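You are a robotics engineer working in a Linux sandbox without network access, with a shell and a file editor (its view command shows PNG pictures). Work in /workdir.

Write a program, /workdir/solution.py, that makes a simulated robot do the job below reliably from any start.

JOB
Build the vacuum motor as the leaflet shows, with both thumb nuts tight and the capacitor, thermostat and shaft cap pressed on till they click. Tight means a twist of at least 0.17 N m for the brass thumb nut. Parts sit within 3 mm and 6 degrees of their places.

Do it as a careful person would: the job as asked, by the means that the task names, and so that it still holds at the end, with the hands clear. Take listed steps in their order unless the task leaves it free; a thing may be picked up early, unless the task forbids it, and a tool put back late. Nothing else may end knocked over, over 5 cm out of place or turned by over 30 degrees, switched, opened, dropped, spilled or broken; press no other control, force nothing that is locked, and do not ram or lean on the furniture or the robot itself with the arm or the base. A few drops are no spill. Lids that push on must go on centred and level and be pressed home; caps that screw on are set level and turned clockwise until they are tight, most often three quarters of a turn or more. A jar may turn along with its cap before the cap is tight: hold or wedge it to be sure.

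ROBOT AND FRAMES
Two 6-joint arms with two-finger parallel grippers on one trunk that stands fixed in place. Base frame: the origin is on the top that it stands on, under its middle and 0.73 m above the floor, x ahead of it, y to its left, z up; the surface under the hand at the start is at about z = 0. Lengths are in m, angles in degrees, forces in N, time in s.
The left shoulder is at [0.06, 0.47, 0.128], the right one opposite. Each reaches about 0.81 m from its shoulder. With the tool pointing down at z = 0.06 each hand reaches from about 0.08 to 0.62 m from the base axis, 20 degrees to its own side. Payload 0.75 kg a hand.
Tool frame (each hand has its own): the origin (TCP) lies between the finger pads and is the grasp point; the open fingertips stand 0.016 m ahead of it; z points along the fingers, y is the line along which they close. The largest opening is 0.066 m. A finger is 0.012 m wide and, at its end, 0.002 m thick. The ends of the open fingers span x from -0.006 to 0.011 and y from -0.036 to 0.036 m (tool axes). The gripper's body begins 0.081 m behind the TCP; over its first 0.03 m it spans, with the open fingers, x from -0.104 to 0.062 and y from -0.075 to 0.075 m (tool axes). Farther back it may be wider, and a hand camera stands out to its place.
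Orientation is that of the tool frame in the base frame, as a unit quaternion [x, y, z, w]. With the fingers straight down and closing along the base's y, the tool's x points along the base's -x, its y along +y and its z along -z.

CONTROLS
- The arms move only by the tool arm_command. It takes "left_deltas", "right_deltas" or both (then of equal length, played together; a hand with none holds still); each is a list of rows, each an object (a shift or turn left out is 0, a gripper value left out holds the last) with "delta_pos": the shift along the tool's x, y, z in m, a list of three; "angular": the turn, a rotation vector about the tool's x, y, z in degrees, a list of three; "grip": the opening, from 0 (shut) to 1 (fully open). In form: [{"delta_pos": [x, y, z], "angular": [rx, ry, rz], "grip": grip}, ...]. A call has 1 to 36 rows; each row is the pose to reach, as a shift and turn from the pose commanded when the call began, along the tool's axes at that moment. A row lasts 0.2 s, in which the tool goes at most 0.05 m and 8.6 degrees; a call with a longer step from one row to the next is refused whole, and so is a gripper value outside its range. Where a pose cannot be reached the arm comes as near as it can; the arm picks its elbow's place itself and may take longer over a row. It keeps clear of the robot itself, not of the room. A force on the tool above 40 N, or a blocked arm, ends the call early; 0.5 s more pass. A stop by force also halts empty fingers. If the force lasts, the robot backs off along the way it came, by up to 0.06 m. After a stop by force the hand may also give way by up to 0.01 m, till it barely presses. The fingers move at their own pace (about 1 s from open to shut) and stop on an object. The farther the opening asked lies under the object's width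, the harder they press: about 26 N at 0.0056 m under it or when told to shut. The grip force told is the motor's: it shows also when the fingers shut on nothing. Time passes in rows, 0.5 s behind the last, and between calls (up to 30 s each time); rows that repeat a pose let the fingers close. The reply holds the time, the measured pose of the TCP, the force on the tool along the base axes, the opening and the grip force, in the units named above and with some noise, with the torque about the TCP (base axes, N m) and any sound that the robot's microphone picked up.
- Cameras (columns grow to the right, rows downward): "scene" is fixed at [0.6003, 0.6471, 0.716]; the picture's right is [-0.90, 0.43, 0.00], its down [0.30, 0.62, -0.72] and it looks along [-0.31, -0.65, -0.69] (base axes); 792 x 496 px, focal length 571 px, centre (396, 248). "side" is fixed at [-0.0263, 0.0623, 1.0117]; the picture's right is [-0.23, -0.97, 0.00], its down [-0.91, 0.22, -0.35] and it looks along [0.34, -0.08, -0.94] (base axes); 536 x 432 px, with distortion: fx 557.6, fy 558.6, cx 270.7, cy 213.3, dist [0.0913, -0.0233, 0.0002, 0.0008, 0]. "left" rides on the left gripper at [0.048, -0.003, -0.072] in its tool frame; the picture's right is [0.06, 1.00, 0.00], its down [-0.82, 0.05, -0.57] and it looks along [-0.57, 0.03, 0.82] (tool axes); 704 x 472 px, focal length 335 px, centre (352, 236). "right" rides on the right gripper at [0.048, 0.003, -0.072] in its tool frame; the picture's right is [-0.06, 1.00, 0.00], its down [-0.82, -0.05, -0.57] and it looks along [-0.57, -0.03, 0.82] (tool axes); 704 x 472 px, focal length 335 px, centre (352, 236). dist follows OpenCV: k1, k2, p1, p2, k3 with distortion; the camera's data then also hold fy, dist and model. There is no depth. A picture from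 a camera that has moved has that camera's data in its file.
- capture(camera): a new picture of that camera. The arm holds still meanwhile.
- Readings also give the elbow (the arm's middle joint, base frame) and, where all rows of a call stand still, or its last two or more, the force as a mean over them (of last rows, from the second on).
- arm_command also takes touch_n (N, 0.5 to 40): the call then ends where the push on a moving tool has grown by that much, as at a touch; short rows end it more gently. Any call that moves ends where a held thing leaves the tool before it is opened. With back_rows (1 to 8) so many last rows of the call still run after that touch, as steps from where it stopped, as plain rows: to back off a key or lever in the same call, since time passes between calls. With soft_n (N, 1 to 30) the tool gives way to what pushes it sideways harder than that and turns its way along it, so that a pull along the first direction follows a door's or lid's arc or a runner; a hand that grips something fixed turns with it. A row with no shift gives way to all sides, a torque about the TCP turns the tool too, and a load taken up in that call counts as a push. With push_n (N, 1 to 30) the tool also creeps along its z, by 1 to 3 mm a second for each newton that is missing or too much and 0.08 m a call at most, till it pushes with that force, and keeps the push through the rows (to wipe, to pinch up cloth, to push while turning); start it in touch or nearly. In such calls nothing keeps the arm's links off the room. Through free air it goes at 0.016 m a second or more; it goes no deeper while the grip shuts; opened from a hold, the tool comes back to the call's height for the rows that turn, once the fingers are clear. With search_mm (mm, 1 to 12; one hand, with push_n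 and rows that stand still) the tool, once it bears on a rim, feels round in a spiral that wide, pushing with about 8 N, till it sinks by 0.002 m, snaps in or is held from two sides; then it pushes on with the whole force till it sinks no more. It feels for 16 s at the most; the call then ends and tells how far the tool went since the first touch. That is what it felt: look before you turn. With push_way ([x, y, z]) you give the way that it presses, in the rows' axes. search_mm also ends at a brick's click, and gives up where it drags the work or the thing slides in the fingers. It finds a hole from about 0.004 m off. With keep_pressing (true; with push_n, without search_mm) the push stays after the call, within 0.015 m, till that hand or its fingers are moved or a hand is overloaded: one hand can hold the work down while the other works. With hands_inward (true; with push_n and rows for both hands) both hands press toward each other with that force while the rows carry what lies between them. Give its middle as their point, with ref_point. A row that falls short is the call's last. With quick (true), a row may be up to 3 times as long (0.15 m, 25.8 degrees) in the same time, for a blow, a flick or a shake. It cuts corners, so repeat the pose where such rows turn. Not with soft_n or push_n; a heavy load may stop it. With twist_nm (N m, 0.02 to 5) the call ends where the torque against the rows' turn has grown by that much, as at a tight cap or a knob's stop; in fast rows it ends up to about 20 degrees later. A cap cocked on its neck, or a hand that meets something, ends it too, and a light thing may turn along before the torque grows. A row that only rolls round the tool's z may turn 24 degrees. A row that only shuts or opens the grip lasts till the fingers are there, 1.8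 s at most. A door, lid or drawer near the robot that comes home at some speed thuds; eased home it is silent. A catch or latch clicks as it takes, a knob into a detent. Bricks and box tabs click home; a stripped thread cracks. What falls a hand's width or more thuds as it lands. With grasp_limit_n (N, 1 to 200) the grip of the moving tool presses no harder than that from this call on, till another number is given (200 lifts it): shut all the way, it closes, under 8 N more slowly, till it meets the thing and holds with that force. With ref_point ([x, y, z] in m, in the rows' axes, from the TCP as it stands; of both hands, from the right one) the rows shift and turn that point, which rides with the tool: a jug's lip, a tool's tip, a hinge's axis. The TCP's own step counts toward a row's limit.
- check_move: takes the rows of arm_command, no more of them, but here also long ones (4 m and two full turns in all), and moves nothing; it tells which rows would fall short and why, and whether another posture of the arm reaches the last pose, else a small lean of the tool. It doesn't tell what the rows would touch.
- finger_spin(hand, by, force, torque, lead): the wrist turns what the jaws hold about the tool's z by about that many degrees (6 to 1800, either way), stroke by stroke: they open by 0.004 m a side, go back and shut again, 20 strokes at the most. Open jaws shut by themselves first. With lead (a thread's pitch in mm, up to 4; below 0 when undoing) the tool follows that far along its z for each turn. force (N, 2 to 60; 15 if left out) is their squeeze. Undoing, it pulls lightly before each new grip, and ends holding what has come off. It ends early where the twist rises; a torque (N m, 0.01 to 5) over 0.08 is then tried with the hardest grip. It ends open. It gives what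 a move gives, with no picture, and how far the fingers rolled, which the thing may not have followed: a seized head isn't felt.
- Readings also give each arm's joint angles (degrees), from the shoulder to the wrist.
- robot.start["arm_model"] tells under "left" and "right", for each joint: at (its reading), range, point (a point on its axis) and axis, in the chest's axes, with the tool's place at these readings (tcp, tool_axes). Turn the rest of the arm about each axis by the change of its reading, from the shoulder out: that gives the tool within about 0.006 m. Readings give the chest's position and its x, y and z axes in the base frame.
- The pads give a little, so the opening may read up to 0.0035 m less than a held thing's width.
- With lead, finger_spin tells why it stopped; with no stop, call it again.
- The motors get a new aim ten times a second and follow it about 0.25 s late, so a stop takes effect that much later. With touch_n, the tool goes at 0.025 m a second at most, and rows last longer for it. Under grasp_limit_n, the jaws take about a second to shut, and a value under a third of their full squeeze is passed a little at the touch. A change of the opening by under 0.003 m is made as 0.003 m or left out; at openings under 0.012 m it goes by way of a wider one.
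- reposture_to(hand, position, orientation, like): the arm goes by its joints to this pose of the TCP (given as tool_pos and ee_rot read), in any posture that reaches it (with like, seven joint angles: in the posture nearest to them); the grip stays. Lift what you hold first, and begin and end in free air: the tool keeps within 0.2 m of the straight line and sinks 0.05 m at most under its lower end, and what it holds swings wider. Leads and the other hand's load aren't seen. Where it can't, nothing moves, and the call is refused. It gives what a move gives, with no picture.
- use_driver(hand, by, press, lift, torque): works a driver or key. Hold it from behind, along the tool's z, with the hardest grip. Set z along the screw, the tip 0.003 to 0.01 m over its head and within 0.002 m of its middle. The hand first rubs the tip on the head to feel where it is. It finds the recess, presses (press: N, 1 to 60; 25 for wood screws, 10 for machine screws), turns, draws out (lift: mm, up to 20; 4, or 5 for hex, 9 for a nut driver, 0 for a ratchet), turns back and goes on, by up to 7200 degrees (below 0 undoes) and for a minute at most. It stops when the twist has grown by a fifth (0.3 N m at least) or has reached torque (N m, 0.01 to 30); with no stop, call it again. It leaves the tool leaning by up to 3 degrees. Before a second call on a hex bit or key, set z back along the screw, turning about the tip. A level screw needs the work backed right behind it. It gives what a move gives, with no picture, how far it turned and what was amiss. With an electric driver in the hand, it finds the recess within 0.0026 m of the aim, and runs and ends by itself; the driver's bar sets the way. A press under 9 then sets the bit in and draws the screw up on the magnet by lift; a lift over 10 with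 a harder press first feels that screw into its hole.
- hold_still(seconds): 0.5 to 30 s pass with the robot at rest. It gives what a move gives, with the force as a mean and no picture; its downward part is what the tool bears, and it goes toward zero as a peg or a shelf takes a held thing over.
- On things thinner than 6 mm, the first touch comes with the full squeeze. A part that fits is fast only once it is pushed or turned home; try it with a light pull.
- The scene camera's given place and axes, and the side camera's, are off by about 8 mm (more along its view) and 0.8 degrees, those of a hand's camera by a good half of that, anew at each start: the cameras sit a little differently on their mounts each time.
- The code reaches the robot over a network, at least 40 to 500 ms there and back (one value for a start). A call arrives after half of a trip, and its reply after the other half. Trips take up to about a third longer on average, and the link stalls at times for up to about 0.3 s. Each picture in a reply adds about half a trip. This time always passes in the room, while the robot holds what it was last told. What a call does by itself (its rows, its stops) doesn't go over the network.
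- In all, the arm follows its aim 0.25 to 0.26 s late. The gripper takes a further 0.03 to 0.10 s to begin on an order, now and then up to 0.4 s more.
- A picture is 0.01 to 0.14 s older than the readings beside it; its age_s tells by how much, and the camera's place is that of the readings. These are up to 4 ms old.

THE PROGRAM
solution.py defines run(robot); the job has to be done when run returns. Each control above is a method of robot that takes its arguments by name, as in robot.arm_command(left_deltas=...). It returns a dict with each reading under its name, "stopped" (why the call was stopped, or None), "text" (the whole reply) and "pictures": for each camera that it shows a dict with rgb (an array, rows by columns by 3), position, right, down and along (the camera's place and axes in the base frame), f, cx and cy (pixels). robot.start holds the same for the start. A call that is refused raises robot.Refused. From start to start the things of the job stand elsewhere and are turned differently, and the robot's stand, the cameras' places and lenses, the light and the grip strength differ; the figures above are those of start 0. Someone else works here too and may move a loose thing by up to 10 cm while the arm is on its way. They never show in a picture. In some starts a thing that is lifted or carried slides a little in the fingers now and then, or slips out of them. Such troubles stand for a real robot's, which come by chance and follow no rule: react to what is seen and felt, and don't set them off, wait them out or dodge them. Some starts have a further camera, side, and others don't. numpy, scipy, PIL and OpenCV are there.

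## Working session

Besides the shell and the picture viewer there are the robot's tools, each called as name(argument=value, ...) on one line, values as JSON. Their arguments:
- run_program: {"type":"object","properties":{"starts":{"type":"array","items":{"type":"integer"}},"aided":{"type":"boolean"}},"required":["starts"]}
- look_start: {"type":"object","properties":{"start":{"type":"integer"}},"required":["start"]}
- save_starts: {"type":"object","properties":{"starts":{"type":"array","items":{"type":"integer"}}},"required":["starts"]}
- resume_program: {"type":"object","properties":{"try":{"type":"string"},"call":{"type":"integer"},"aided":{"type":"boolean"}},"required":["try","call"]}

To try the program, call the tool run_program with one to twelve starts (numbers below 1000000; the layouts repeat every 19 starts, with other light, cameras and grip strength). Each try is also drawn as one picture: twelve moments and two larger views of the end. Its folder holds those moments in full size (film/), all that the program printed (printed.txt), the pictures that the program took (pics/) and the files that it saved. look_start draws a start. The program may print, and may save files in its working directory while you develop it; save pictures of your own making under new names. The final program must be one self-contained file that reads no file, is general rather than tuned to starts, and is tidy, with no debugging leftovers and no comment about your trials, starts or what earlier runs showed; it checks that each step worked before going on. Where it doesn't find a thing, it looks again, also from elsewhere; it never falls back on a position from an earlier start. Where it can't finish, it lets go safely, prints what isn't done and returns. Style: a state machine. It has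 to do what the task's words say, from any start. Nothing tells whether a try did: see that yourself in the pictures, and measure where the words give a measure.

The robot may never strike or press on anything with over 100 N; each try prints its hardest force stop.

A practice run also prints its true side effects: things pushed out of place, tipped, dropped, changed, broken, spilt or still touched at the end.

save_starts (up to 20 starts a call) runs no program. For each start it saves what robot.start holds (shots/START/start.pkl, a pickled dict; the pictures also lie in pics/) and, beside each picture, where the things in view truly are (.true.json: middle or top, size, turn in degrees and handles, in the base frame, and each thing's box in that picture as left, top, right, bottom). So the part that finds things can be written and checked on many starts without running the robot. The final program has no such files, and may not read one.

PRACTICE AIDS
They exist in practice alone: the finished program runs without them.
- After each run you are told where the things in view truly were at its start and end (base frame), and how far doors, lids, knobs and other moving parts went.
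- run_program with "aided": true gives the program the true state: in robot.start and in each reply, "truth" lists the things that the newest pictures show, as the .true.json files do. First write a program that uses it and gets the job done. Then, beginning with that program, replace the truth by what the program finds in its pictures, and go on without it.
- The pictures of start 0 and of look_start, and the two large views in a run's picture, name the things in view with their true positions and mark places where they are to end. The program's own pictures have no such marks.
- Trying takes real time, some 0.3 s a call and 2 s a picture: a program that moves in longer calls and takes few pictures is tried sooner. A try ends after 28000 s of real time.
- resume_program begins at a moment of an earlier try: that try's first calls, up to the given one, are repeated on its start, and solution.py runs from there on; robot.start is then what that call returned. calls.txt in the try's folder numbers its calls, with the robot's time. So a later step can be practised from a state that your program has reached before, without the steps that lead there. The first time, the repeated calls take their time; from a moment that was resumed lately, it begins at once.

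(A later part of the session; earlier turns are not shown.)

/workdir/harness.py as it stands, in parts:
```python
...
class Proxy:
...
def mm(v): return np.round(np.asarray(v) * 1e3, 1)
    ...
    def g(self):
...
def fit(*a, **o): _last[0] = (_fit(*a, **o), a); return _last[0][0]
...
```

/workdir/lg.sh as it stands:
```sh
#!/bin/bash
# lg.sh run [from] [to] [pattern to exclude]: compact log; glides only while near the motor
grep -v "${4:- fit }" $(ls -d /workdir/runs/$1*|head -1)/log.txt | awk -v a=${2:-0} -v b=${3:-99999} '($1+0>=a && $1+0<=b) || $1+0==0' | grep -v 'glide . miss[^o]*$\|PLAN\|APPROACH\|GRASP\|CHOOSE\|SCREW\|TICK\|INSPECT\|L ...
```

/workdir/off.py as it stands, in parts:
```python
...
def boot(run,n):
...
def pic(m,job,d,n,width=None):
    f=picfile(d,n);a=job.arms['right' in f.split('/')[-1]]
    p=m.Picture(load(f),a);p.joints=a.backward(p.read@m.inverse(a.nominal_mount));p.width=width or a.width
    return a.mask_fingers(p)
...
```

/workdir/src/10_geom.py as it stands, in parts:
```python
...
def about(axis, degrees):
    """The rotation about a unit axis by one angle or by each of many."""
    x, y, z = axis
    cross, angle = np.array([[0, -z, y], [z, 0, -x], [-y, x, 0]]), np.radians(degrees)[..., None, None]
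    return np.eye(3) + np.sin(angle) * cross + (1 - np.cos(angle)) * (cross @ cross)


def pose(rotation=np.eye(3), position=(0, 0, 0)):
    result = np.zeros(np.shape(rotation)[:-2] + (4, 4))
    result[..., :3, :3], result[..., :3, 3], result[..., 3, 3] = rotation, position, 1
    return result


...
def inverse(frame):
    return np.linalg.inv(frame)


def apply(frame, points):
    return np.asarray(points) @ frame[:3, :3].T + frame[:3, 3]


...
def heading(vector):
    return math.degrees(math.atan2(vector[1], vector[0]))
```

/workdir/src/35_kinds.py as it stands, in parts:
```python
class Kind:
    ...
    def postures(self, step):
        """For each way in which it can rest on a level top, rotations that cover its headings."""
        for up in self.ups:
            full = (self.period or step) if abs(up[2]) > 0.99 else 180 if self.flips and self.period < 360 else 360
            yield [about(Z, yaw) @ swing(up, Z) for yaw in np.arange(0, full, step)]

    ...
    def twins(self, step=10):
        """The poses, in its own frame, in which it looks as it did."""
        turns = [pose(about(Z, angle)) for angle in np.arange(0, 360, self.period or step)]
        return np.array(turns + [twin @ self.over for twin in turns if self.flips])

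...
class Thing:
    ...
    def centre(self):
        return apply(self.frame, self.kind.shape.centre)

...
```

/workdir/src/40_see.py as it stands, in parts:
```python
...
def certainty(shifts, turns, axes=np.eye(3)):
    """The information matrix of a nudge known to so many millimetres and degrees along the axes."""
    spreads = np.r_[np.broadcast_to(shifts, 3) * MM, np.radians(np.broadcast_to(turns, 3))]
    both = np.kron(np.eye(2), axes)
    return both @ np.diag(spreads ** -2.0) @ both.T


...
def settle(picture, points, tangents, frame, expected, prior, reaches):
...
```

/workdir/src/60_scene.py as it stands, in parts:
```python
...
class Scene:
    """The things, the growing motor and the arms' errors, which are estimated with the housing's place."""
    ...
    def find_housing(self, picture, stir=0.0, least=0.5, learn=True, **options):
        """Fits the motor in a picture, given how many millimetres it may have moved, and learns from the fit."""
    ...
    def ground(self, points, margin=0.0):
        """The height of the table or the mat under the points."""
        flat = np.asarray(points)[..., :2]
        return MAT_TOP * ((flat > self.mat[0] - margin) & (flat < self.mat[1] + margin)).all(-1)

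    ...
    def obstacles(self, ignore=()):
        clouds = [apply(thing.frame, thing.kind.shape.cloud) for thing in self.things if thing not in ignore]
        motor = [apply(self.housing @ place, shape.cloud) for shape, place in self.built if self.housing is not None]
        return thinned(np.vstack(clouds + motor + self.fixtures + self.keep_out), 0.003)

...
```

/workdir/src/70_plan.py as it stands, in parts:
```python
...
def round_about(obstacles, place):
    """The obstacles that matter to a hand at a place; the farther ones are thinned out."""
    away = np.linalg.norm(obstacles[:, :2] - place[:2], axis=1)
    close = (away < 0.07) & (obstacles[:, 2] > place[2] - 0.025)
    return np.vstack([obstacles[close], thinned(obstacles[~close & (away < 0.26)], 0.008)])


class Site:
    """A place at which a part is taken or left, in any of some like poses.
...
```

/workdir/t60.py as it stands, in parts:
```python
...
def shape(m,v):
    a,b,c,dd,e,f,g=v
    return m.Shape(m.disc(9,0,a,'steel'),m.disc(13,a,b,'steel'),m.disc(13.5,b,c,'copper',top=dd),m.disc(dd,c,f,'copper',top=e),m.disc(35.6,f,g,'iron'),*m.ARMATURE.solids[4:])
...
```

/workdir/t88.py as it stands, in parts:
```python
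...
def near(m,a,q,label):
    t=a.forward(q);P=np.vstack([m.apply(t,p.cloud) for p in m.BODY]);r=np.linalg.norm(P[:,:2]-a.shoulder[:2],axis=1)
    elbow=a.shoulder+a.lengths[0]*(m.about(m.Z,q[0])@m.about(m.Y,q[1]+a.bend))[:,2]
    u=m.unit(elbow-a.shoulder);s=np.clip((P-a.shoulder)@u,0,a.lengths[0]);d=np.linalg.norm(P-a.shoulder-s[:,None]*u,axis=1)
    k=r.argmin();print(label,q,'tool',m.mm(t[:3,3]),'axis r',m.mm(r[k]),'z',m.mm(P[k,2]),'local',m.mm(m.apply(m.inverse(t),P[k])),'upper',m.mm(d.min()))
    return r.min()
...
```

```bash
cd /workdir && cat src/50_arm.py; ls runs | tail -30
```

```text
# ---------------------------------------------------------------- the hand's shape, in its tool frame

OPENING = 0.066
FOREARM_RADIUS = 0.04
TIP = np.array([2.5, 0, 17]) * MM
FINGER_SECTIONS = [(17.6, -2.5, 7.5, 0, 2), (-25, -17.5, 21, 4, 22), (-47, -27, 33, 6, 27), (-75, -17, 26, 8, 27)]


def corners(xs, ys, zs):
    return np.array([(x, y, z) for x in xs for y in ys for z in zs], float) * MM


FINGER = [Hull(np.vstack([corners((x0, x1), (y0, y1), [z]) for z, x0, x1, y0, y1 in FINGER_SECTIONS[i:i + 2]]))
          for i in range(3)]
WHOLE_FINGER = Hull(np.vstack([piece.points for piece in FINGER]))
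BODY = [Hull(points) for points in (
    corners((-17, 26), (-77, 77), (-103, -73)), corners((25, 64), (-10, 10), (-92, -71)),
    corners((-36, 28), (-28, 28), (-150, -80)), corners((-36, 36), (-36, 36), (-265, -150)),
    np.vstack([corners([x], (-27, 27), [z]) for x, z in
               ((-98, -101), (-114, -130), (-70, -148), (-52, -116), (-30, -115), (-30, -140))]))]


def fingers_at(opening):
    """The pieces of both fingers, each with its place in the tool frame."""
    return [(piece, np.diag([1, side, 1, 1]) @ shift(y=opening / 2)) for piece in FINGER for side in SIDES]


def hand_at(tool, opening):
    return [(piece, tool @ place) for piece, place in fingers_at(opening)] + [(piece, tool) for piece in BODY]


@functools.lru_cache(maxsize=64)
def hand_corners(opening):
    fingers = [apply(place, piece.points) for piece, place in fingers_at(opening)]
    return np.vstack(fingers), np.vstack([piece.points for piece in BODY])


def hand_distances(points, tool, opening):
    """How far the nearest of the points lie from the fingers and from the body of a hand at that pose."""
    x, y, z = local = tool[:3, :3].T @ (points - tool[:3, 3]).T
    low, high = (z < 0.04) & (abs(x) < 0.05) & (abs(y) < opening / 2 + 0.045), (z < -0.04) & (abs(y) < 0.11) & (x < 0.1)
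    fingers = WHOLE_FINGER.distances(np.array([x[low], abs(y[low]) - opening / 2, z[low]])).min(initial=0.04)
    local = local[:, high]
    return np.array([fingers, min(piece.distances(local).min(initial=0.04) for piece in BODY)])


def finger_edges(opening):
    lines = []
    for side in SIDES:
        def at(x, y, z):
            return x, side * (opening / MM / 2 + y), z
        lines += [(at(-2.3, -0.3, 16), at(7.4, -0.3, 16)), (at(-2.3, -0.3, 16), at(-19.8, 4.6, -32.5)),
                  (at(7.4, 1.7, 16), at(14, 15.8, -16.5))]
    return Wire(*lines)


def tool_axes(lean, towards, roll=0):
    """The fingers point down, leant towards a heading; with no roll the camera is under the hand."""
    return about(Z, towards) @ about(Y, 180 - lean) @ about(Z, roll)


# ---------------------------------------------------------------- the arms

class Trouble(Exception):
    """A step went wrong in a way that a new look may mend."""


class Arm:
    """One arm. Joint angles are in degrees as the motors read them; tool poses are true ones."""

    LOWEST = np.array([-165, -95, 25, -150, 14, -168.0])
    HIGHEST = np.array([165, 66, 168, 150, 121, 168.0])
    LOADS = np.array([[0, 0, 0], [1, 0.45, 0.12], [0, 1, 0.3], [0, 0, 0], [0, 0, 1], [0, 0, 0]])
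    SAG, SAG_BY_LOAD = np.array([[0, -0.18, 0.1, 0, 0, 0], [0, -0.88, -0.63, 0, -0.15, 0]])
    FRICTION, FRICTION_BY_LOAD = np.array([[0.24, 0.32, 0.42, 0.2, 0.2, 0.18], [0, 0.51, 0, 0, 0.08, 0]])
    STIFFNESS = np.array([63, 250, 280, 43, 75, 9.0])
    ERROR_SPREAD = np.r_[0.9, 0.8, 0.9, 2.2, 1.6, 2.1, [0.45] * 6, 1.3, 0.7, 1.0, [0.3] * 3]
    MIDDLE = np.array([0, 0, 80, 0, 85, 0])

    def __init__(self, robot, name):
        self.robot, self.name = robot, name
        model = robot.start["arm_model"][name]
        points = np.array(model["point"])
        upper = points[3] - points[1]
        self.shoulder = np.round(points[1] + robot.start["chest position"], 3)
        self.side = np.sign(self.shoulder[1])
        self.lengths = np.linalg.norm([upper, points[5] - points[3], model["tcp"] - points[5]], axis=1)
        self.bend = model["at"][3] - angle_between(upper, points[5] - points[3])
        self.errors, self.skew, self.sounds, self.burden = np.zeros(len(self.ERROR_SPREAD)), np.zeros(6), [], 0
        self.read(robot.start)
        self.lose_aim()
        camera = Picture(robot.start["pictures"][name]).read
        self.mount = self.nominal_mount = inverse(self.forward(self.joints)) @ camera

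    def forward(self, joints):
        waist, shoulder, elbow, twist, pitch, roll = np.moveaxis(joints, -1, 0)
        base = about(Z, waist)
        fore = base @ about(Y, shoulder + elbow)
        axes = fore @ about(Z, twist) @ about(Y, pitch) @ about(Z, roll)
        links = np.stack([(base @ about(Y, shoulder + self.bend))[..., 2], fore[..., 2], axes[..., 2]], -1)
        return pose(axes, self.shoulder + links @ self.lengths)

    def backward(self, frames):
        """Joint angles for one pose or many; a pose beyond reach gives an elbow below its limit."""
        upper, fore, hand = self.lengths
        wrist = frames[..., :3, 3] - hand * frames[..., :3, 2] - self.shoulder
        reach = np.linalg.norm(wrist, axis=-1)
        waist, slant = np.arctan2(wrist[..., 1], wrist[..., 0]), np.arccos(wrist[..., 2] / reach)
        back = np.arccos(np.clip((upper ** 2 + reach ** 2 - fore ** 2) / (2 * upper * reach), -1, 1))
        ahead = np.arccos(np.clip((fore ** 2 + reach ** 2 - upper ** 2) / (2 * fore * reach), -1, 1))
        arm = about(Z, np.degrees(waist)) @ about(Y, np.degrees(slant + ahead))
        rest = np.swapaxes(arm, -1, -2) @ frames[..., :3, :3]
        angles = [waist, slant - back, back + ahead, np.arctan2(rest[..., 1, 2], rest[..., 0, 2]),
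                  np.arccos(np.clip(rest[..., 2, 2], -1, 1)), np.arctan2(rest[..., 2, 1], -rest[..., 2, 0])]
        return np.degrees(np.stack(angles, -1)) + [0, -self.bend, self.bend, 0, 0, 0]

    def spare(self, joints):
        """How many degrees the joints stay inside their limits."""
        return np.minimum(joints - self.LOWEST, self.HIGHEST - joints).min(-1)

    def tool_at(self, joints, errors=None):
        """The true pose: the joints' readings are off in zero and in scale, and the hand sits a little askew."""
        errors = self.errors if errors is None else errors
        true = joints + errors[:6] + errors[6:12] * np.radians(joints - self.MIDDLE)
        return self.forward(true) @ pose(turn(np.radians(errors[15:])), errors[12:15] * MM)

    def wrist_at(self, tool):
        """The frame whose z is the axis of the wrist's roll, for a tool pose."""
        return tool @ inverse(pose(turn(np.radians(self.errors[15:])), self.errors[12:15] * MM))

    def joints_for(self, tool, rounds=3):
        joints = self.backward(tool)
        for _ in range(rounds):
            joints = self.backward(tool @ inverse(self.tool_at(joints)) @ self.forward(joints))
        return joints

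    def reaches(self, tool):
        return self.spare(self.joints_for(tool)) > 0

    def within_reach(self, tool):
        """The pose, leant a little about the fingertips if that keeps the arm away from its limits."""
        tip, leans = apply(tool, TIP), np.linspace(-15, 15, 61)
        tools = shift(*tip) @ pose(about(unit(np.cross(tip - self.shoulder, Z)), leans)) @ shift(*-tip) @ tool
        return tools[np.argmin(abs(leans) + 70 / np.maximum(self.spare(self.joints_for(tools)) + 6, 0.01))]

    @property
    def tool(self):
        return self.tool_at(self.joints)

    def forearm(self, tool):
        """For a tool pose, the wrist's place and the direction from it to the elbow."""
        upper, fore, hand = self.lengths
        wrist = tool[:3, 3] - hand * tool[:3, 2]
        back, reach = unit(self.shoulder - wrist), np.linalg.norm(self.shoulder - wrist)
        cosine = min((fore ** 2 + reach ** 2 - upper ** 2) / (2 * fore * reach), 1)
        return wrist, cosine * back + math.sqrt(1 - cosine ** 2) * unit(Z - back[2] * back)

    def forearm_distance(self, tool, points):
        wrist, way = self.forearm(tool)
        along = np.clip((points - wrist) @ way, 0, self.lengths[1])
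        return np.linalg.norm(points - wrist - along[:, None] * way, axis=1).min() - FOREARM_RADIUS

    def cloud(self, tool=None):
        """Points on the hand and the forearm."""
        tool = self.tool if tool is None else tool
        wrist, way = self.forearm(tool)
        forearm = apply(pose(swing(Z, way), wrist), post(0, 0, FOREARM_RADIUS, 0, self.lengths[1]))
        return np.vstack([apply(place, piece.cloud) for piece, place in hand_at(tool, self.width)] + [forearm])

    def read(self, reply):
        axes = Rotation.from_quat(reply[f"{self.name}_ee_rot"]).as_matrix()
        self.told = pose(axes, reply[f"{self.name}_tool_pos"])
        self.joints = self.backward(nudge(self.told, self.skew))
        self.width = reply[f"{self.name}_width"]
        self.reply = reply
        self.sounds += re.findall("snap|click|pop", "".join(re.findall("heard:.*", reply["text"])))

    @property
    def clicked(self):
        return self.sounds[-1:] in (["snap"], ["click"])

    def aim_for(self, joints, way=0, push=0):
        """The aim that brings the joints to rest at these readings, coming from a direction, and then pushes down."""
        frame = self.forward(joints)
        slopes = np.sin(np.radians([joints[1] + self.bend, joints[1] + joints[2]]))
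        loads = self.LOADS @ [*slopes, frame[:3, 2] @ about(Z, joints[0])[:, 0]]
        rises = (self.forward(joints + 0.01 * np.eye(6))[:, 2, 3] - frame[2, 3]) / math.radians(0.01)
        sag = self.SAG + self.SAG_BY_LOAD * loads + np.degrees((self.burden - push) * rises / self.STIFFNESS)
        return joints + sag + self.lag + way * (self.FRICTION + self.FRICTION_BY_LOAD * abs(loads))

    def jump(self, tool):
        """Goes through free air to a pose in such a way that the commanded pose is known afterwards."""
        aim = self.aim_for(self.joints_for(tool))
        frame = self.forward(aim)
        self.read(self.robot.reposture_to(
            hand=self.name, position=frame[:3, 3].tolist(), like=np.insert(aim, 2, 0).tolist(),
            orientation=Rotation.from_matrix(frame[:3, :3]).as_quat().tolist()))
        self.aim = aim

    def lose_aim(self):
        """After a stop the commanded pose is not known: it is taken to lie where the joints rest."""
        self.lag = np.zeros(6)
        self.aim = self.aim_for(self.joints)

    def send(self, aims, grips=None):
        """Plays joint aims as rows, with one opening or one for each."""
        grips = np.broadcast_to(grips, len(aims))
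        for first in range(0, len(aims), 36):
            back = inverse(self.forward(self.aim))
            rows = []
            for aim, grip in zip(aims[first:first + 36], grips[first:]):
                step = back @ self.forward(aim)
                angular = np.degrees(turn_vector(step[:3, :3]))
                rows.append({"delta_pos": step[:3, 3].tolist(), "angular": angular.tolist()})
                if grip is not None:
                    rows[-1]["grip"] = float(np.clip(grip / OPENING, 0, 1))
            self.read(self.robot.arm_command(**{f"{self.name}_deltas": rows}))
            self.aim = aim
            if self.reply["stopped"] or "out of reach" in self.reply["text"]:
                self.lose_aim()
                raise Trouble("the part slipped" if "left the tool" in self.reply["text"] else "the arm was stopped")

    def rows_between(self, start, end, pace):
        samples = [self.forward(start + share * (end - start)) for share in np.linspace(0, 1, 9)]
        steps = np.array([gap(a, b) for a, b in zip(samples, samples[1:])])
        shifts, turns = (8 * np.linalg.norm(part, axis=1).max() for part in (steps[:, :3], steps[:, 3:]))
        count = math.ceil(max(shifts / pace, math.degrees(turns) / 7.8, abs(end - start).max() / 14, 1))
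        return [start + (end - start) * (row + 1) / count for row in range(count)]

    def follow(self, path, pace=0.04, grip=None, free=True):
        """Goes through joint readings. What they fall short by in free air is made up for in the next moves near by."""
        aims, aim, at = [], self.aim, self.joints
        for joints in path:
            way = np.clip((joints - at) / 0.1, -1, 1)
            taut = self.aim_for(at, way)
            self.lag = self.lag * np.exp(-abs(joints - at) / 12)
            if abs(taut - aim).max() > 0.3:
                aims += self.rows_between(aim, taut, 0.04)
                aim = taut
            aims += self.rows_between(aim, self.aim_for(joints, way), pace)
            aim, at = aims[-1], joints
        self.send(aims + [aim], grip)
        if free:
            self.lag = self.lag + (0.45 if pace < 0.02 else 0.2) * (path[-1] - self.joints)

    def line(self, goal):
        """Joint readings along the straight way to a pose."""
        start = self.tool
        step = gap(start, goal)
        count = math.ceil(max(np.linalg.norm(step[:3]) / 0.015, np.linalg.norm(step[3:]) / 0.1, 1))
        path = [self.joints_for(nudge(start, step * (k + 1) / count)) for k in range(count)]
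        if min(self.spare(joints) for joints in path) < -6 or abs(np.diff([self.joints] + path, axis=0)).max() > 40:
            raise Trouble("the way is out of reach")
        return path

    def glide(self, goal, **options):
        self.follow(self.line(goal), **options)

    def shove(self, depth):
        """Moves the aim further down."""
        aim = self.aim + self.joints_for(shift(z=-depth) @ self.tool) - self.joints
        self.send(self.rows_between(self.aim, aim, 0.003) + [aim])

    def press(self, goal, force, rows=4):
        """Aims at a pose, and beyond it by as much as makes the joints push straight down with a force."""
        aim = self.aim_for(self.joints_for(goal), push=force)
        self.send(self.rows_between(self.aim, aim, 0.004) + [aim] * rows)

    def relax(self):
        """Stops pressing and bearing."""
        self.burden = 0
        self.send(self.rows_between(self.aim, self.aim_for(self.joints), 0.02))

    def grip(self, opening):
        self.send([self.aim], opening)

    def rolled(self, aim, roll):
        """Rows that roll the wrist alone from an aim to an angle."""
        return list(np.linspace(aim, np.r_[aim[:5], roll], math.ceil(abs(roll - aim[5]) / 22) + 1)[1:])

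    def regrip(self, roll, opening):
        """Lets go, rolls to an angle and grips again."""
        back = [self.aim] + self.rolled(self.aim, roll)
        self.send(back + back[-1:], [opening] * len(back) + [0])

    def wring(self, roll):
        """Rolls clockwise to an angle; returns the torque against that, with the wrist's own friction in it."""
        rows = self.rolled(self.aim, roll)
        self.send(rows + rows[-1:])
        return -self.tool[:3, 2] @ self.reply[f"{self.name}_moment"]

    def look(self):
        """Takes a picture, and learns by how much the tool's readings disagree with the camera's place."""
        picture = Picture(self.robot.capture(camera=self.name)["pictures"][self.name], self)
        frame = picture.read @ inverse(self.nominal_mount)
        self.skew = self.skew + 0.8 * (gap(self.told, frame) - self.skew)
        picture.joints = self.joints = self.backward(frame)
        picture.width = self.width
        return self.mask_fingers(picture)

    def mask_fingers(self, picture):
        picture.free[:] = 1
        for piece, place in fingers_at(picture.width):
            pixels = picture.project(apply(inverse(self.mount) @ place, piece.points))
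            cv2.fillConvexPoly(picture.free, cv2.convexHull(np.round(pixels).astype(np.int32)), 0)
        picture.free = cv2.erode(picture.free, np.ones((5, 5), np.uint8))
        return picture

    def find_fingers(self, pictures):
        """Finds how the camera sits on the hand from the fingers, which stay sharp in a blend of pictures."""
        blend = Picture({**pictures[0].data, "rgb": np.mean([picture.rgb for picture in pictures], 0)})
        fingers, expected = [(finger_edges(pictures[0].width), np.eye(4))], inverse(self.nominal_mount)
        prior = certainty((5, 5, 10), 0.4)
        found = max((fit(blend, fingers, expected, prior, slide=45, start=shift(z=depth * MM) @ expected)
                     for depth in range(-21, 25, 3)), key=lambda found: found.score)
        self.mount = inverse(found.frame)
        for picture in pictures:
            self.mask_fingers(picture)
046_start67
046_start68
046_start69
046_start70
046_start71
046_start72
047_start73
047_start74
047_start75
047_start76
047_start77
047_start78
047_start79
047_start80
047_start81
047_start82
047_start83
047_start84
048_start73
048_start79
048_start80
048_start81
048_start82
048_start85
048_start86
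048_start87
048_start88
048_start89
048_start90
048_start91
```

```bash
cd /workdir && W=150 ./lg.sh 048_start88 1040 1500 | grep -v '^[0-9]* [0-9]*s off' | head -90; ls runs/048_start88/snap | sort -n | tail -40 | tr '\n' ' '
```

```text
0 0s SURVEY thermostat cpu2 18:11 59MB
1050 1836s stroke sw99 2241 tips[-1.7 0.1 -1.2] w20.5 tw 21 13 23 25 23 21 22 22 16 9 11 13
1050 1836s CENTRE thumb nut cpu313 18:53 185MB
1053 1839s TIGHTEN thumb nut cpu314 18:53 185MB
1059 1847s stroke sw99 2241 tips[-1.9 -0.2 -1.5] w20.4 tw 6 10 15 32 26
1063 1851s SHOWS l no motor 0.00 shown 0.00
1064 1851s SHOWS r True 0.78 shown 1.00 [-0. 0.1 -0.6] [-0.1 -0.8 0.]
1064 1851s move right lean 30 26.0 cost 2.5 goal
1070 1863s seen bearing q1.40 lead 1.07 n0 at [206.4 -141. 12.8] moved [-1.9 0.3 1.3] 2deg tilt 42 
1075 1872s gripped miss [-0.8 0.9 0.1] w24.8
1077 1874s CHECK held [-0.3 -0. -0.8] [0.1 0.1 -0.] w24.8 
1077 1874s BRING bearing cpu318 18:54 202MB
1080 1888s INSERT bearing cpu320 18:54 202MB
1082 1888s CHECK held [-0.5 -0. -0.7] [0. 0.6 -0.] w24.8 
1082 1888s WATCH [-2.5 1.9 18.] [-0.1 0.1 0.1] play [-0. -0.4 0.1] [0.2 -0. 0.] held [-0.8 -0. -0.5] [-0. 0.7 -0.]
1085 1892s CHECK held [-0.8 -0. -0.6] [-0. 0.8 -0.] w24.8 
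1085 1892s WATCH [0.5 -1.2 8.1] [-0.1 0.2 0.3] play [-0.1 -0.4 0.2] [0.2 -0. 0.] held [-0.8 -0. -0.6] [-0. 0.8 -0.]
1087 1897s INSERT bearing cpu323 18:54 202MB
1089 1897s CHECK held [-0.8 -0. -0.6] [-0. 0.9 -0.] w24.8 
1089 1897s WATCH [0.4 -0.9 37.5] [-0.2 0.3 0.6] play [0.3 0.2 0.1] [0. 0. -0.] held [-0.9 -0. -0.5] [-0. 0.9 -0.]
1092 1904s CHECK held [-0.9 -0. -0.6] [-0. 0.9 -0.] w24.8 
1092 1904s WATCH [0.5 0.2 6.4] [-0. 0. 0.8] play [0.3 0.3 0.2] [-0. 0. -0.] held [-0.7 -0.1 -0.6] [-0. 0.9 -0.]
1099 1918s SHOWS l True 0.75 shown 1.00 [0.2 -0.6 0.6] [0.1 -0.2 -0.]
1100 1918s SHOWS r True 0.84 shown 0.95 [-0.3 -0.1 0.7] [0.4 -0.4 -0.]
1100 1918s move right lean 20 19.2 cost 1.5 goal
1107 1934s seen fan q1.42 lead 0.77 n0 at [400.2 -405.6 20.9] moved [1.1 -0.3 0.7] 3deg tilt 25 
1112 1942s gripped miss [-0.1 -1. -0.3] w17.9
1114 1945s CHECK held [-0.8 0.1 0.4] [0.4 2.8 -0.1] w17.9 
1114 1945s BRING fan cpu335 18:55 195MB
1117 1957s INSERT fan cpu337 18:55 195MB
1119 1957s CHECK held [-0.8 0.1 0.3] [0.4 3. -0.1] w17.6 
1119 1957s WATCH [-0.5 2.1 17.3] [-0.3 -0.2 0.2] play [0.5 -0.3 0.] [0.1 0.2 0.] held [-0.7 0.1 0.2] [0.4 3.1 -0.1]
1122 1964s CHECK held [-0.7 0.1 0.2] [0.4 3.2 -0.] w17.6 
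1122 1964s WATCH [0.6 -0.1 9.8] [0. -0.2 0.] play [0.7 -0.4 0.] [0.2 0.2 0.] held [-0.7 0.1 0.2] [0.4 3.2 -0.1]
1130 1981s SHOWS l False 0.40 shown 1.00 [-0.2 -0.3 0.2] [0.6 0.5 0.7]
1131 1981s SHOWS r False 0.34 shown 0.76 [-0.6 -0.6 0.1] [0. 0.2 -0.1]
1135 1990s SHOWS r False 0.39 shown 1.00 [0.6 -0.2 0.4] [0.7 0.2 -0.]
1137 1994s SHOWS r False 0.40 shown 1.00 [-0.3 -0.2 -0.4] [-0.3 0.2 0.3]
1139 1999s SHOWS r False 0.36 shown 1.00 [-0.4 -0.7 -0.4] [0.5 0.2 0.1]
1139 1999s TROUBLE the part is not seen in its place
1139 1999s RECOVER fan cpu351 18:56 195MB
1142 2006s SEARCH fan cpu351 18:56 195MB
1183 2058s move right lean -50 19.2 cost 3.9 goal
1187 2071s TROUBLE the part is not where it was
1187 2071s RECOVER fan cpu360 18:56 219MB
1190 2080s SEARCH fan cpu360 18:56 219MB
1226 2126s STUDY fan cpu366 18:57 213MB
1230 2138s TROUBLE the part is not where it was
1230 2138s RECOVER fan cpu368 18:57 213MB
1233 2144s SEARCH fan cpu368 18:57 213MB
1275 2197s STUDY fan cpu375 18:57 220MB
1279 2210s TROUBLE the part is not where it was
1279 2210s RECOVER fan cpu376 18:57 230MB
1282 2216s SEARCH fan cpu376 18:57 230MB
1359 2321s STUDY fan cpu396 18:58 288MB
1363 2336s TROUBLE the part is not where it was
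1363 2336s RECOVER fan cpu397 18:59 288MB
1366 2342s SEARCH fan cpu397 18:59 288MB
1408 2396s STUDY fan cpu405 18:59 224MB
1412 2409s TROUBLE the part is not where it was
1412 2409s RECOVER fan cpu406 18:59 232MB
1415 2416s SEARCH fan cpu406 18:59 232MB
1451 2462s STUDY fan cpu413 19:00 232MB
1455 2475s TROUBLE the part is not where it was
1455 2475s RECOVER fan cpu415 19:00 232MB
1458 2481s SEARCH fan cpu415 19:00 232MB
1087.pkl 1094.pkl 1095.pkl 1098.pkl 1100.pkl 1107.pkl 1114.pkl 1117.pkl 1124.pkl 1126.pkl 1129.pkl 1139.pkl 1142.pkl 1183.pkl 1187.pkl 1190.pkl 1226.pkl 1230.pkl 1233.pkl 1275.pkl 1279.pkl 1282.pkl 1359.pkl 1363.pkl 1366.pkl 1408.pkl 1412.pkl 1415.pkl 1451.pkl 1455.pkl 1458.pkl 1538.pkl 1542.pkl 1545.pkl 1623.pkl 1627.pkl 1630.pkl 1669.pkl 1673.pkl 1676.pkl 
```

```bash
cd /workdir && W=170 ./lg.sh 048_start73 100 700 | grep -v '^[0-9]* [0-9]*s off' | head -70; cat fake.py
```

```text
0 0s SURVEY thermostat cpu2 18:11 59MB
101 211s CLICK thermostat cpu55 18:17 167MB
102 213s press 12 off [0.9 -0.1 -4.9] [-0.1 -0. 0.2] F[1.3, -0.6, 11.9] w14.8 
103 215s ! arm_command None ['heard: snap']
103 215s press 17 off [0.7 -0.3 -5.9] [-0.3 0.2 0.2] F[-1.6, 2.2, 14.0] w14.8 ['snap']
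107 219s SHOWS l True 0.70 shown 1.00 [0.2 0.2 -0.2] [0.5 0.3 -0.]
108 219s SHOWS r True 0.64 shown 1.00 [-0.1 -0. 0.1] [0. 0.1 -0.]
108 219s STUDY capacitor cpu57 18:18 177MB
117 251s seen capacitor q1.68 lead 0.72 n2 at [217.1 435.8 10.5] moved [0.2 -0.5 0.3] 1deg tilt 89 mark 0.02
117 251s TROUBLE no grasp was found
117 251s RECOVER capacitor cpu62 18:18 176MB
120 262s SEARCH capacitor cpu62 18:18 176MB
156 311s STUDY capacitor cpu105 18:21 218MB
162 361s seen capacitor q1.69 lead 0.73 n2 at [216.9 435.6 10.4] moved [0.2 -0.4 0.4] 2deg tilt 89 mark 0.01
162 361s TROUBLE no grasp was found
162 361s RECOVER capacitor cpu110 18:22 202MB
165 372s SEARCH capacitor cpu110 18:22 202MB
205 424s move left lean -120 12.5 cost 2.8 [148. 156. 10.]
209 459s seen capacitor q1.79 lead 0.23 n0 at [217.5 435.4 10.3] moved [1. -1.2 -0.] 178deg tilt 90 
212 469s seen capacitor q1.79 lead 0.28 n1 at [217.5 435.4 10.3] moved [1. -1.2 -0.] 2deg tilt 90 mark 0.03
215 485s seen capacitor q1.79 lead 0.37 n2 at [217.9 436.4 11.] moved [1.5 -0.2 0.7] 2deg tilt 90 mark 0.01
218 497s seen capacitor q1.79 lead 0.43 n3 at [217.9 436.4 11.] moved [1.5 -0.2 0.7] 179deg tilt 90 mark 0.08
218 497s TROUBLE no grasp was found
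218 497s RECOVER capacitor cpu164 18:25 183MB
221 509s SEARCH capacitor cpu165 18:25 183MB
261 562s STUDY capacitor cpu205 18:28 233MB
267 610s seen capacitor q1.64 lead 0.77 n2 at [217.4 435.8 10.8] moved [0.2 -0.9 0.6] 1deg tilt 89 mark 0.03
267 610s TROUBLE no grasp was found
267 610s RECOVER capacitor cpu209 18:28 222MB
270 621s SEARCH capacitor cpu209 18:29 222MB
306 669s STUDY capacitor cpu251 18:32 222MB
312 719s seen capacitor q1.70 lead 0.75 n2 at [217.1 435.4 10.4] moved [0.2 -1.2 0.3] 1deg tilt 89 mark 0.02
312 719s TROUBLE no grasp was found
312 719s RECOVER capacitor cpu256 18:32 195MB
315 730s SEARCH capacitor cpu256 18:32 195MB
357 784s STUDY capacitor cpu302 18:35 229MB
363 834s seen capacitor q1.65 lead 0.66 n2 at [217.2 435.3 10.6] moved [0.2 -1.1 0.2] 2deg tilt 89 mark 0.00
363 834s TROUBLE no grasp was found
363 834s RECOVER capacitor cpu307 18:35 194MB
366 844s SEARCH capacitor cpu307 18:35 194MB
404 895s move left lean -40 24.0 cost 7.0 [202. 85.6 22.]
407 932s seen capacitor q1.89 lead 0.83 n0 at [218.2 436. 11.] moved [1.5 0.5 0.9] 3deg tilt 90 mark 0.06
410 938s ! arm_command None ["left hand out of reach, approached as far as the arm can: row 2 (row 2: the arm would meet the robot's body; short by 0.004 m and 0.0 degree
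410 938s TROUBLE the arm was stopped
410 938s RECOVER capacitor cpu348 18:38 216MB
415 949s SEARCH capacitor cpu348 18:38 216MB
453 1000s move left lean -120 12.5 cost 2.9 [148. 156. 10.]
458 1038s seen capacitor q1.88 lead 0.18 n0 at [218. 436.3 11.2] moved [1.3 0.4 1.1] 2deg tilt 90 
461 1048s seen capacitor q1.88 lead 0.26 n1 at [218. 436.3 11.2] moved [1.3 0.4 1.1] 178deg tilt 90 mark 0.01
463 1052s seen capacitor q1.88 lead 0.33 n2 at [218. 436.3 11.2] moved [1.3 0.4 1.1] 178deg tilt 90 mark 0.10
463 1052s move left lean 140 24.0 cost 13.3 [130. 145.6 10.]
467 1073s seen capacitor q1.79 lead 0.75 n2 at [218.2 436. 10.9] moved [0.2 -0.3 -0.3] 1deg tilt 90 mark 0.26
470 1081s ! arm_command None ["left hand out of reach, approached as far as the arm can: row 2 (row 2: the arm would meet the robot's body; short by 0.004 m and 0.0 degre
470 1081s TROUBLE the arm was stopped
470 1081s RECOVER capacitor cpu405 18:41 194MB
475 1092s SEARCH capacitor cpu405 18:41 194MB
517 1146s move left lean -40 24.0 cost 9.5 [214. 94.4 22.]
520 1183s seen capacitor q1.77 lead 0.77 n0 at [218.1 435.9 11.] moved [1.4 0.7 0.9] 179deg tilt 90 mark 0.06
520 1183s STUDY capacitor cpu451 18:43 229MB
527 1216s seen capacitor q1.68 lead 0.75 n2 at [217.2 435.4 10.4] moved [-1. -0.5 -0.5] 2deg tilt 89 mark 0.08
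527 1216s TROUBLE no grasp was found
527 1216s RECOVER capacitor cpu458 18:43 208MB
530 1227s SEARCH capacitor cpu458 18:43 208MB
566 1277s move left lean -40 24.0 cost 11.3 [130. 133.6 10.]
569 1314s seen capacitor q1.86 lead 0.80 n0 at [218.1 436. 10.9] moved [1.3 1. 1.] 2deg tilt 90 mark 0.06
572 1320s ! arm_command None ["left hand out of reach, approached as far as the arm can: row 3 (row 3: the arm would meet the robot's body; short by 0.005 m and 0.0 degre
572 1320s TROUBLE the arm was stopped
572 1320s RECOVER capacitor cpu502 18:45 224MB
577 1331s REPORT capacitor cpu502 18:45 224MB
"kinematic dry run of the whole job on a surveyed layout: fake.py RUN [seed]"
from off import *
import time,copy,traceback
def first_snap(run):
    d=sorted(glob.glob(f'runs/{run}*'))[0]
    return sorted(int(f.split('/')[-1][:-4]) for f in glob.glob(d+'/snap/*.pkl'))[1]
class Refused(Exception): pass
def dry(run,seed=0,verbose=False,n=None,prep=None,stop=None,skip=0):
    m,job,d=boot(run,n or first_snap(run));rng=np.random.default_rng(seed)
    m.LOG=lambda *a:None
    for k,v in vars(m.Job.__new__(m.Job)).items(): pass
    job.robot=types.SimpleNamespace(Refused=Refused)
    out=[];clock=[0.0]
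    m.Arm.aim_for=lambda a,q,way=0,push=0:q
    for a in job.arms: a.sag=np.zeros(6)
    def send(a,aims,grip=None):
        for q in aims:
            if a.spare(q-a.sag)<-7: out.append(f'LIMIT{np.round(q-a.sag)}');break
        a.aim=aims[-1];a.joints=a.aim-a.sag;clock[0]+=0.2*len(aims)+0.8
        g=np.ravel(grip)[-1] if grip is not None else None
        if g is not None: a.width=g if g>0 else job.move.grasp.width
    def follow(a,path,pace=0.04,grip=None,free=True):
        aims=[];at=a.joints
        for q in path: aims+=a.rows_between(at+a.sag,q+a.sag,pace);at=q
        end=a.joints_for(m.nudge(a.tool_at(path[-1]),np.r_[rng.normal(size=3)*[.0005,.0005,.0008]*(seed>0),0,0,0]))
        send(a,aims+[end+a.sag],grip)
    m.Arm.send=send;m.Arm.follow=follow;m.Arm.glide=m._glide;m.Arm.shove=m._shove
    def jump(a,tool): a.joints=a.joints_for(tool);a.lose_aim()
    m.Arm.jump=jump
    def look(a): clock[0]+=1;return types.SimpleNamespace(arm=a,camera=a.tool@a.mount,joints=a.joints)
    m.Arm.look=look
    m.Arm.press=lambda a,*x,**o:a.sounds.append('snap')
    def examine(job,last):
        t=job.thing;f=m.Thing(t.kind,t.frame.copy(),t.slant,1.0);f.lead=1
        if not hasattr(t,'seen') and seed:
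            C=m.shift(*t.centre);f.frame=m.shift(*rng.normal(size=2)*.0015)@C@m.pose(m.about(m.Z,rng.normal()*3))@m.inverse(C)@t.frame
        if t.slant==48 and t.kind.name=='brush': f.slant=0;f.frame=m.shift(-.008)@m.pose(m.swing(f.frame[:3,2],m.Z)@f.frame[:3,:3],f.frame[:3,3])
        if not f.slant: f.frame=m.shift(z=job.scene.ground(f.centre,.008*(t.centre[2]>.013))-m.apply(f.frame,t.kind.shape.cloud)[:,2].min()+rng.normal()*.001*(seed>0))@f.frame
        if t.kind.shape is m.CAPACITOR and t.mark==0 and rng.random()<.5 and abs(t.frame[2,2])<.5: f.frame=f.frame@t.kind.over
        return f
    m.Job.examine=examine
    _lo=m.lookout
    def lookout(*a): v=_lo(*a);out.extend([f'views{len(v)}']*(len(v)<3));return v
    m.lookout=lookout
    m.Carry.check=lambda c,p:None;m.Carry.watch=lambda c,p:True;m.Job.watch=lambda j:0
    m.Carry.sink=lambda c,h,aside,slack:(c.arm.glide(c.tool_at(h,aside),pace=.004,free=False),True)[1]
    m.Scene.shows=lambda *a:True;m.Scene.find_motor=lambda *a:None;m.Job.take_stock=lambda *a:True
    def screw(job):
        a=job.carry.arm;out.append(f'sweep{job.sweep[1]-job.sweep[0]:.0f}e{a.joints[2]:.0f}');s=job.sweep[0]+rng.random()*(job.sweep[1]-job.sweep[0]);a.send([np.r_[a.aim[:5],s]]);return job.release
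    m.Job.screw=screw
    _g=m.groped
    def groped(*a): t=time.process_time();p=_g(*a);out.append(f'RRT{p and len(p)}:{time.process_time()-t:.0f}s');return p
    m.groped=groped
    _r=m.Scene.route
    def route(sc,a,goal,opening,load=None):
        legs=_r(sc,a,goal,opening,load)
        if legs and load:
            q=[a.joints]+[x for l in legs for x in l];P=np.array([a.tool_at(x)[:3,3] for u,v in zip(q,q[1:]) for x in np.linspace(u,v,8)])
            up=P[:,2].max()-max(P[0,2],P[-1,2]);x=P[:,0].min()
            if up>.07 or x<.09: out.append(f'^{P[:,2].max()*100:.0f}/{up*100:.0f}x{x*100:.0f}')
        return legs
    m.Scene.route=route
    for t in job.scene.things:
        if not t.slant and job.scene.ground(t.centre)>0 and t.centre[2]<.012: t.frame=m.shift(z=.012)@t.frame
    if prep: prep(m,job)
    state=job.choose;t0=time.process_time();slow=0;troubles=0
    while state and state.__name__!='report':
        name=state.__name__;t=time.process_time();kind=job.todo[0].kind.name if job.todo else ''
        if stop and stop(job,name): return m,job
        if name=='study': out.append('STUDY')
        if name=='choose': out.append('| '+kind[:7])
        try: state=state()
        except m.Trouble as e:
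            out.append(f'[{name}! {e}]');job.troubles.append(str(e));troubles+=1
            if verbose and troubles>skip: return m,job,out
            if troubles>4: break
            state=job.recover
        if name=='plan' and job.move: mv=job.move;out.append(f"{mv.arm.name[0]}{mv.grasp.lean}{'*' if mv.target is job.goal else ''}"+(f'({mv.cost:.0f})' if mv.cost>5.5 else ''))
        t=time.process_time()-t
        if t>6: out.append(f'<{name} {t:.0f}s>')
    print(run,seed,f'cpu{time.process_time()-t0:.0f} sim{clock[0]:.0f}',' '.join(out),flush=True)
    return m,job,out
if __name__=='__main__':
    for a in sys.argv[2:]: dry(a,int(sys.argv[1]))
```

```bash
cd /workdir && cat > t91.py <<'E'
"share of random resting poses with no grasp"
from off import *
import time,itertools
from scipy.spatial import cKDTree
run=sys.argv[1];seed=int(sys.argv[2]);N=int(sys.argv[3])
d=sorted(glob.glob(f'runs/{run}*'))[0]
n=sorted(int(f.split('/')[-1][:-4]) for f in glob.glob(d+'/snap/*.pkl'))[1]
m,job,d=boot(run,n);sc=job.scene;rng=np.random.default_rng(seed)
print(m.mm(sc.mat).tolist(),[(t.kind.name[:5],*np.round(t.centre[:2]*1e3).astype(int).tolist()) for t in sc.things])
things=[t for t in sc.things if t.kind.grips];bad=0;done=0;t0=time.time()
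while done<N and time.time()-t0<500:
    t=things[rng.integers(len(things))];k=t.kind
    obs=sc.obstacles([t]);ups=list(k.postures(10));g=ups[rng.integers(len(ups))];R=g[rng.integers(len(g))]
    r=0.1*np.sqrt(rng.random());a=rng.random()*6.283;p=t.centre[:2]+r*np.array([np.cos(a),np.sin(a)])
    cloud=(k.shape.cloud-k.shape.centre)@R.T;cloud+=[*p,sc.ground(p)-cloud[:,2].min()]
    if np.ptp(sc.ground(cloud[cloud[:,2]<cloud[:,2].min()+0.012],0.001))>0: continue
    if cKDTree(obs[:,:2]).query(cloud[::4,:2])[0].min()<0.004 or cloud[:,0].max()>sc.mat[1,0] or cloud[:,0].min()<0: continue
    done+=1
    F=m.pose(R,cloud[0]-R@k.shape.cloud[0]);S=m.Site(sc,k,F@k.twins(),m.round_about(obs,F[:3,3]));ok=False
    for c in np.argsort(S.costs):
        if not np.isfinite(S.costs[c]): break
        S.settle(c)
        if np.isfinite(S.costs[c]): ok=True;break
    if not ok:
        bad+=1;near=min([x for x in sc.things if x is not t],key=lambda x:cKDTree(m.apply(x.frame,x.kind.shape.cloud)[:,:2]).query(cloud[::4,:2])[0].min())
        e=abs(np.minimum(cloud[:,:2]-sc.mat[0],sc.mat[1]-cloud[:,:2]).min(1)).min()
        print(k.name,m.mm(p),'up',R[2].round(0),'ground',sc.ground(p),'edge',m.mm(e),'near',near.kind.name,m.mm(cKDTree(m.apply(near.frame,near.kind.shape.cloud)[:,:2]).query(cloud[::4,:2])[0].min()),'any',m.mm(cKDTree(obs[:,:2]).query(cloud[::4,:2])[0].min()),flush=True)
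print(bad,'of',done)
E
export OMP_NUM_THREADS=1; (timeout 560 python3 t91.py 048_start73 1 300 > o1.txt 2>&1 &  timeout 560 python3 t91.py 048_start88 2 300 > o2.txt 2>&1; wait); cat o1.txt o2.txt | cut -c1-400
```

```text
[[173.4, -334.8], [471.7, 420.7]] [('end b', 393, -107), ('brush', 417, 258), ('armat', 286, 231), ('field', 318, 317), ('stand', 348, 178), ('fan', 277, -276), ('beari', 257, -44), ('nylon', 342, -264), ('nylon', 247, 16), ('thumb', 383, -273), ('brush', 325, -156), ('thumb', 276, -331), ('brush', 448, -67), ('capac', 217, 436), ('beari', 164, -9), ('steel', 285, 399), ('steel', 148, 280), ('ther
field coil [226.1 311.9] up [0. 1. 0.] ground 0.012 edge 10.4 near armature 28.4 any 28.4
fan [ 328.6 -206.3] up [ 0.  0. -1.] ground 0.012 edge 103.5 near brush 13.6 any 13.6
field coil [225.4 333.8] up [0. 1. 0.] ground 0.012 edge 19.5 near armature 43.7 any 43.7
fan [ 288.2 -224. ] up [ 0.  0. -1.] ground 0.012 edge 85.8 near nylon spacer 33.9 any 33.9
fan [ 334.4 -215.4] up [ 0.  0. -1.] ground 0.012 edge 94.5 near nylon spacer 15.7 any 15.7
shaft cap [ 139.8 -410.3] up [-0.  0.  1.] ground 0.0 edge 66.9 near thumb nut 138.1 any 7.4
fan [ 219.8 -196.9] up [ 0.  0. -1.] ground 0.012 edge 21.4 near brush 70.0 any 70.0
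field coil [330.9 375.5] up [0. 1. 0.] ground 0.012 edge 0.1 near steel spacer 15.3 any 15.3
brush [ 343.2 -134.9] up [1. 0. 0.] ground 0.012 edge 108.7 near end bracket 12.8 any 12.8
field coil [282.8 327.1] up [0. 1. 0.] ground 0.012 edge 62.3 near steel spacer 45.1 any 45.1
fan [ 353.2 -305.6] up [ 0.  0. -1.] ground 0.012 edge 4.2 near thumb nut 8.2 any 8.2
field coil [230.6 336.5] up [0. 1. 0.] ground 0.012 edge 31.2 near steel spacer 28.7 any 28.7
field coil [365.1 383.7] up [0. 1. 0.] ground 0.012 edge 4.4 near steel spacer 26.3 any 26.3
shaft cap [ 129.1 -402.6] up [-0.  0.  1.] ground 0.0 edge 59.2 near thumb nut 143.8 any 10.1
field coil [344.8 330.4] up [0. 1. 0.] ground 0.012 edge 57.8 near brush plate 42.8 any 42.8
field coil [224.3 307.8] up [0. 1. 0.] ground 0.012 edge 32.9 near armature 13.2 any 13.2
thumb nut [ 348.9 -288.2] up [1. 0. 0.] ground 0.012 edge 34.0 near nylon spacer 4.0 any 4.1
field coil [394.3 344. ] up [0. 1. 0.] ground 0.012 edge 32.0 near brush plate 22.7 any 22.8
fan [ 220.  -254.4] up [ 0.  0. -1.] ground 0.012 edge 21.6 near thumb nut 58.9 any 58.9
field coil [316.3 346.8] up [0. 1. 0.] ground 0.012 edge 41.3 near steel spacer 11.7 any 11.7
20 of 300
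[[214.0, -392.7], [518.1, 368.5]] [('end b', 467, -129), ('brush', 458, 171), ('armat', 464, 9), ('field', 458, 328), ('stand', 396, 122), ('fan', 398, -405), ('beari', 195, -14), ('nylon', 491, -319), ('capac', 271, 358), ('thumb', 374, -292), ('thumb', 474, -272), ('brush', 380, -232), ('nylon', 326, -409), ('therm', 191, 320), ('beari', 207, -142), ('brush', 321, 190), ('steel', 249, 253), ('st
brush [ 336.7 -280. ] up [1. 0. 0.] ground 0.012 edge 95.6 near thumb nut 9.5 any 9.5
fan [ 490.3 -427.8] up [ 0.  0. -1.] ground 0.0 edge 10.1 near nylon spacer 76.4 any 76.4
brush [250.2 220.2] up [1. 0. 0.] ground 0.012 edge 15.6 near steel spacer 12.1 any 12.1
field coil [424.1 277.8] up [0. 1. 0.] ground 0.012 edge 48.4 near brush plate 19.5 any 19.5
fan [ 431.5 -453.6] up [ 0.  0. -1.] ground 0.0 edge 35.9 near nylon spacer 81.5 any 81.5
fan [ 328.1 -472.2] up [ 0.  0. -1.] ground 0.0 edge 54.5 near nylon spacer 30.5 any 30.5
fan [ 320.9 -463. ] up [ 0.  0. -1.] ground 0.0 edge 45.3 near nylon spacer 21.6 any 21.6
steel spacer [133.5 397.9] up [-0.  0.  1.] ground 0.0 edge 72.6 near thermostat 76.2 any 4.1
field coil [474.9 293.8] up [0. 1. 0.] ground 0.012 edge 17.2 near brush plate 29.4 any 29.4
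field coil [423.6 280.8] up [0. 1. 0.] ground 0.012 edge 49.2 near brush plate 51.6 any 51.6
fan [ 346.6 -458.7] up [ 0.  0. -1.] ground 0.0 edge 41.0 near nylon spacer 21.5 any 21.5
field coil [422.6 312.6] up [0. 1. 0.] ground 0.012 edge 34.3 near brush plate 80.3 any 80.6
field coil [413.1 296.2] up [0. 1. 0.] ground 0.012 edge 34.3 near brush plate 69.1 any 69.1
field coil [431.3 282.3] up [0. 1. 0.] ground 0.012 edge 44.6 near brush plate 25.6 any 25.7
fan [ 408.  -449.5] up [ 0.  0. -1.] ground 0.0 edge 31.8 near nylon spacer 58.6 any 58.6
fan [ 411.  -331.1] up [ 0.  0. -1.] ground 0.012 edge 36.6 near thumb nut 17.7 any 17.7
fan [ 421.9 -364.8] up [ 0.  0. -1.] ground 0.012 edge 2.9 near nylon spacer 50.3 any 50.3
fan [ 387.  -339.4] up [ 0.  0. -1.] ground 0.012 edge 28.4 near thumb nut 13.0 any 13.3
fan [ 446.5 -347.9] up [ 0.  0. -1.] ground 0.012 edge 19.9 near nylon spacer 20.4 any 20.4
fan [ 414.8 -480.4] up [ 0.  0. -1.] ground 0.0 edge 62.7 near nylon spacer 81.0 any 81.0
fan [ 419.5 -419.8] up [ 0.  0. -1.] ground 0.0 edge 2.1 near nylon spacer 61.0 any 61.1
end bracket [398.6 -92. ] up [ 0.  0. -1.] ground 0.012 edge 75.9 near armature 30.5 any 18.4
22 of 300
```

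```bash
cd /workdir && cat > t92.py <<'E'
from off import *
import copy
m,job,d=boot('048_start88',1129);m.LOG=lambda *a:None;m.draw=lambda *a:None
m.Scene.shows=m._shows
for n in (1130,1131,1135,1137,1139):
    p=pic(m,job,d,n,job.arms[1].width if n==1131 else .066);sc=job.scene;seat=job.seat
    motor=sc.find_housing(p,stir=2,least=.42,tries=9,learn=False,screens=[(m.FAN,m.inverse(p.camera)@sc.housing@seat)])
    scr=[(s,motor.frame@q) for s,q in sc.built];row=[]
    for a in np.arange(-22.5,22.5,3.75):
        e=motor.frame@seat@m.pose(m.about(m.Z,a));f=m.fit(p,[(m.FAN,np.eye(4))],e,m.certainty(1.2,1.5),scr,tries=9)
        row.append(f'{a:.0f}:{f.score:.2f}/{m.heading((m.inverse(motor.frame@seat)@f.frame)[:3,0]):.0f}')
    print(n,*row)
E
python3 t92.py
```

```text
1130 -22:0.43/-23 -19:0.39/-19 -15:0.35/-16 -11:0.36/-11 -8:0.37/-7 -4:0.38/-3 0:0.40/1 4:0.47/5 8:0.53/8 11:0.57/11 15:0.54/14 19:0.46/18
1131 -22:0.38/-24 -19:0.32/-19 -15:0.32/-15 -11:0.31/-11 -8:0.32/-8 -4:0.32/-4 0:0.33/-0 4:0.41/5 8:0.41/7 11:0.62/12 15:0.61/12 19:0.45/18
1135 -22:0.43/-24 -19:0.36/-19 -15:0.35/-15 -11:0.37/-11 -8:0.37/-7 -4:0.37/-4 0:0.39/-0 4:0.47/5 8:0.55/9 11:0.61/12 15:0.61/13 19:0.49/17
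1137 -22:0.46/-25 -19:0.36/-19 -15:0.36/-15 -11:0.36/-12 -8:0.37/-8 -4:0.38/-3 0:0.40/0 4:0.44/4 8:0.55/9 11:0.61/12 15:0.61/13 19:0.50/17
1139 -22:0.42/-25 -19:0.32/-19 -15:0.31/-15 -11:0.30/-11 -8:0.31/-8 -4:0.32/-4 0:0.36/0 4:0.45/5 8:0.49/8 11:0.59/11 15:0.58/13 19:0.52/15
```

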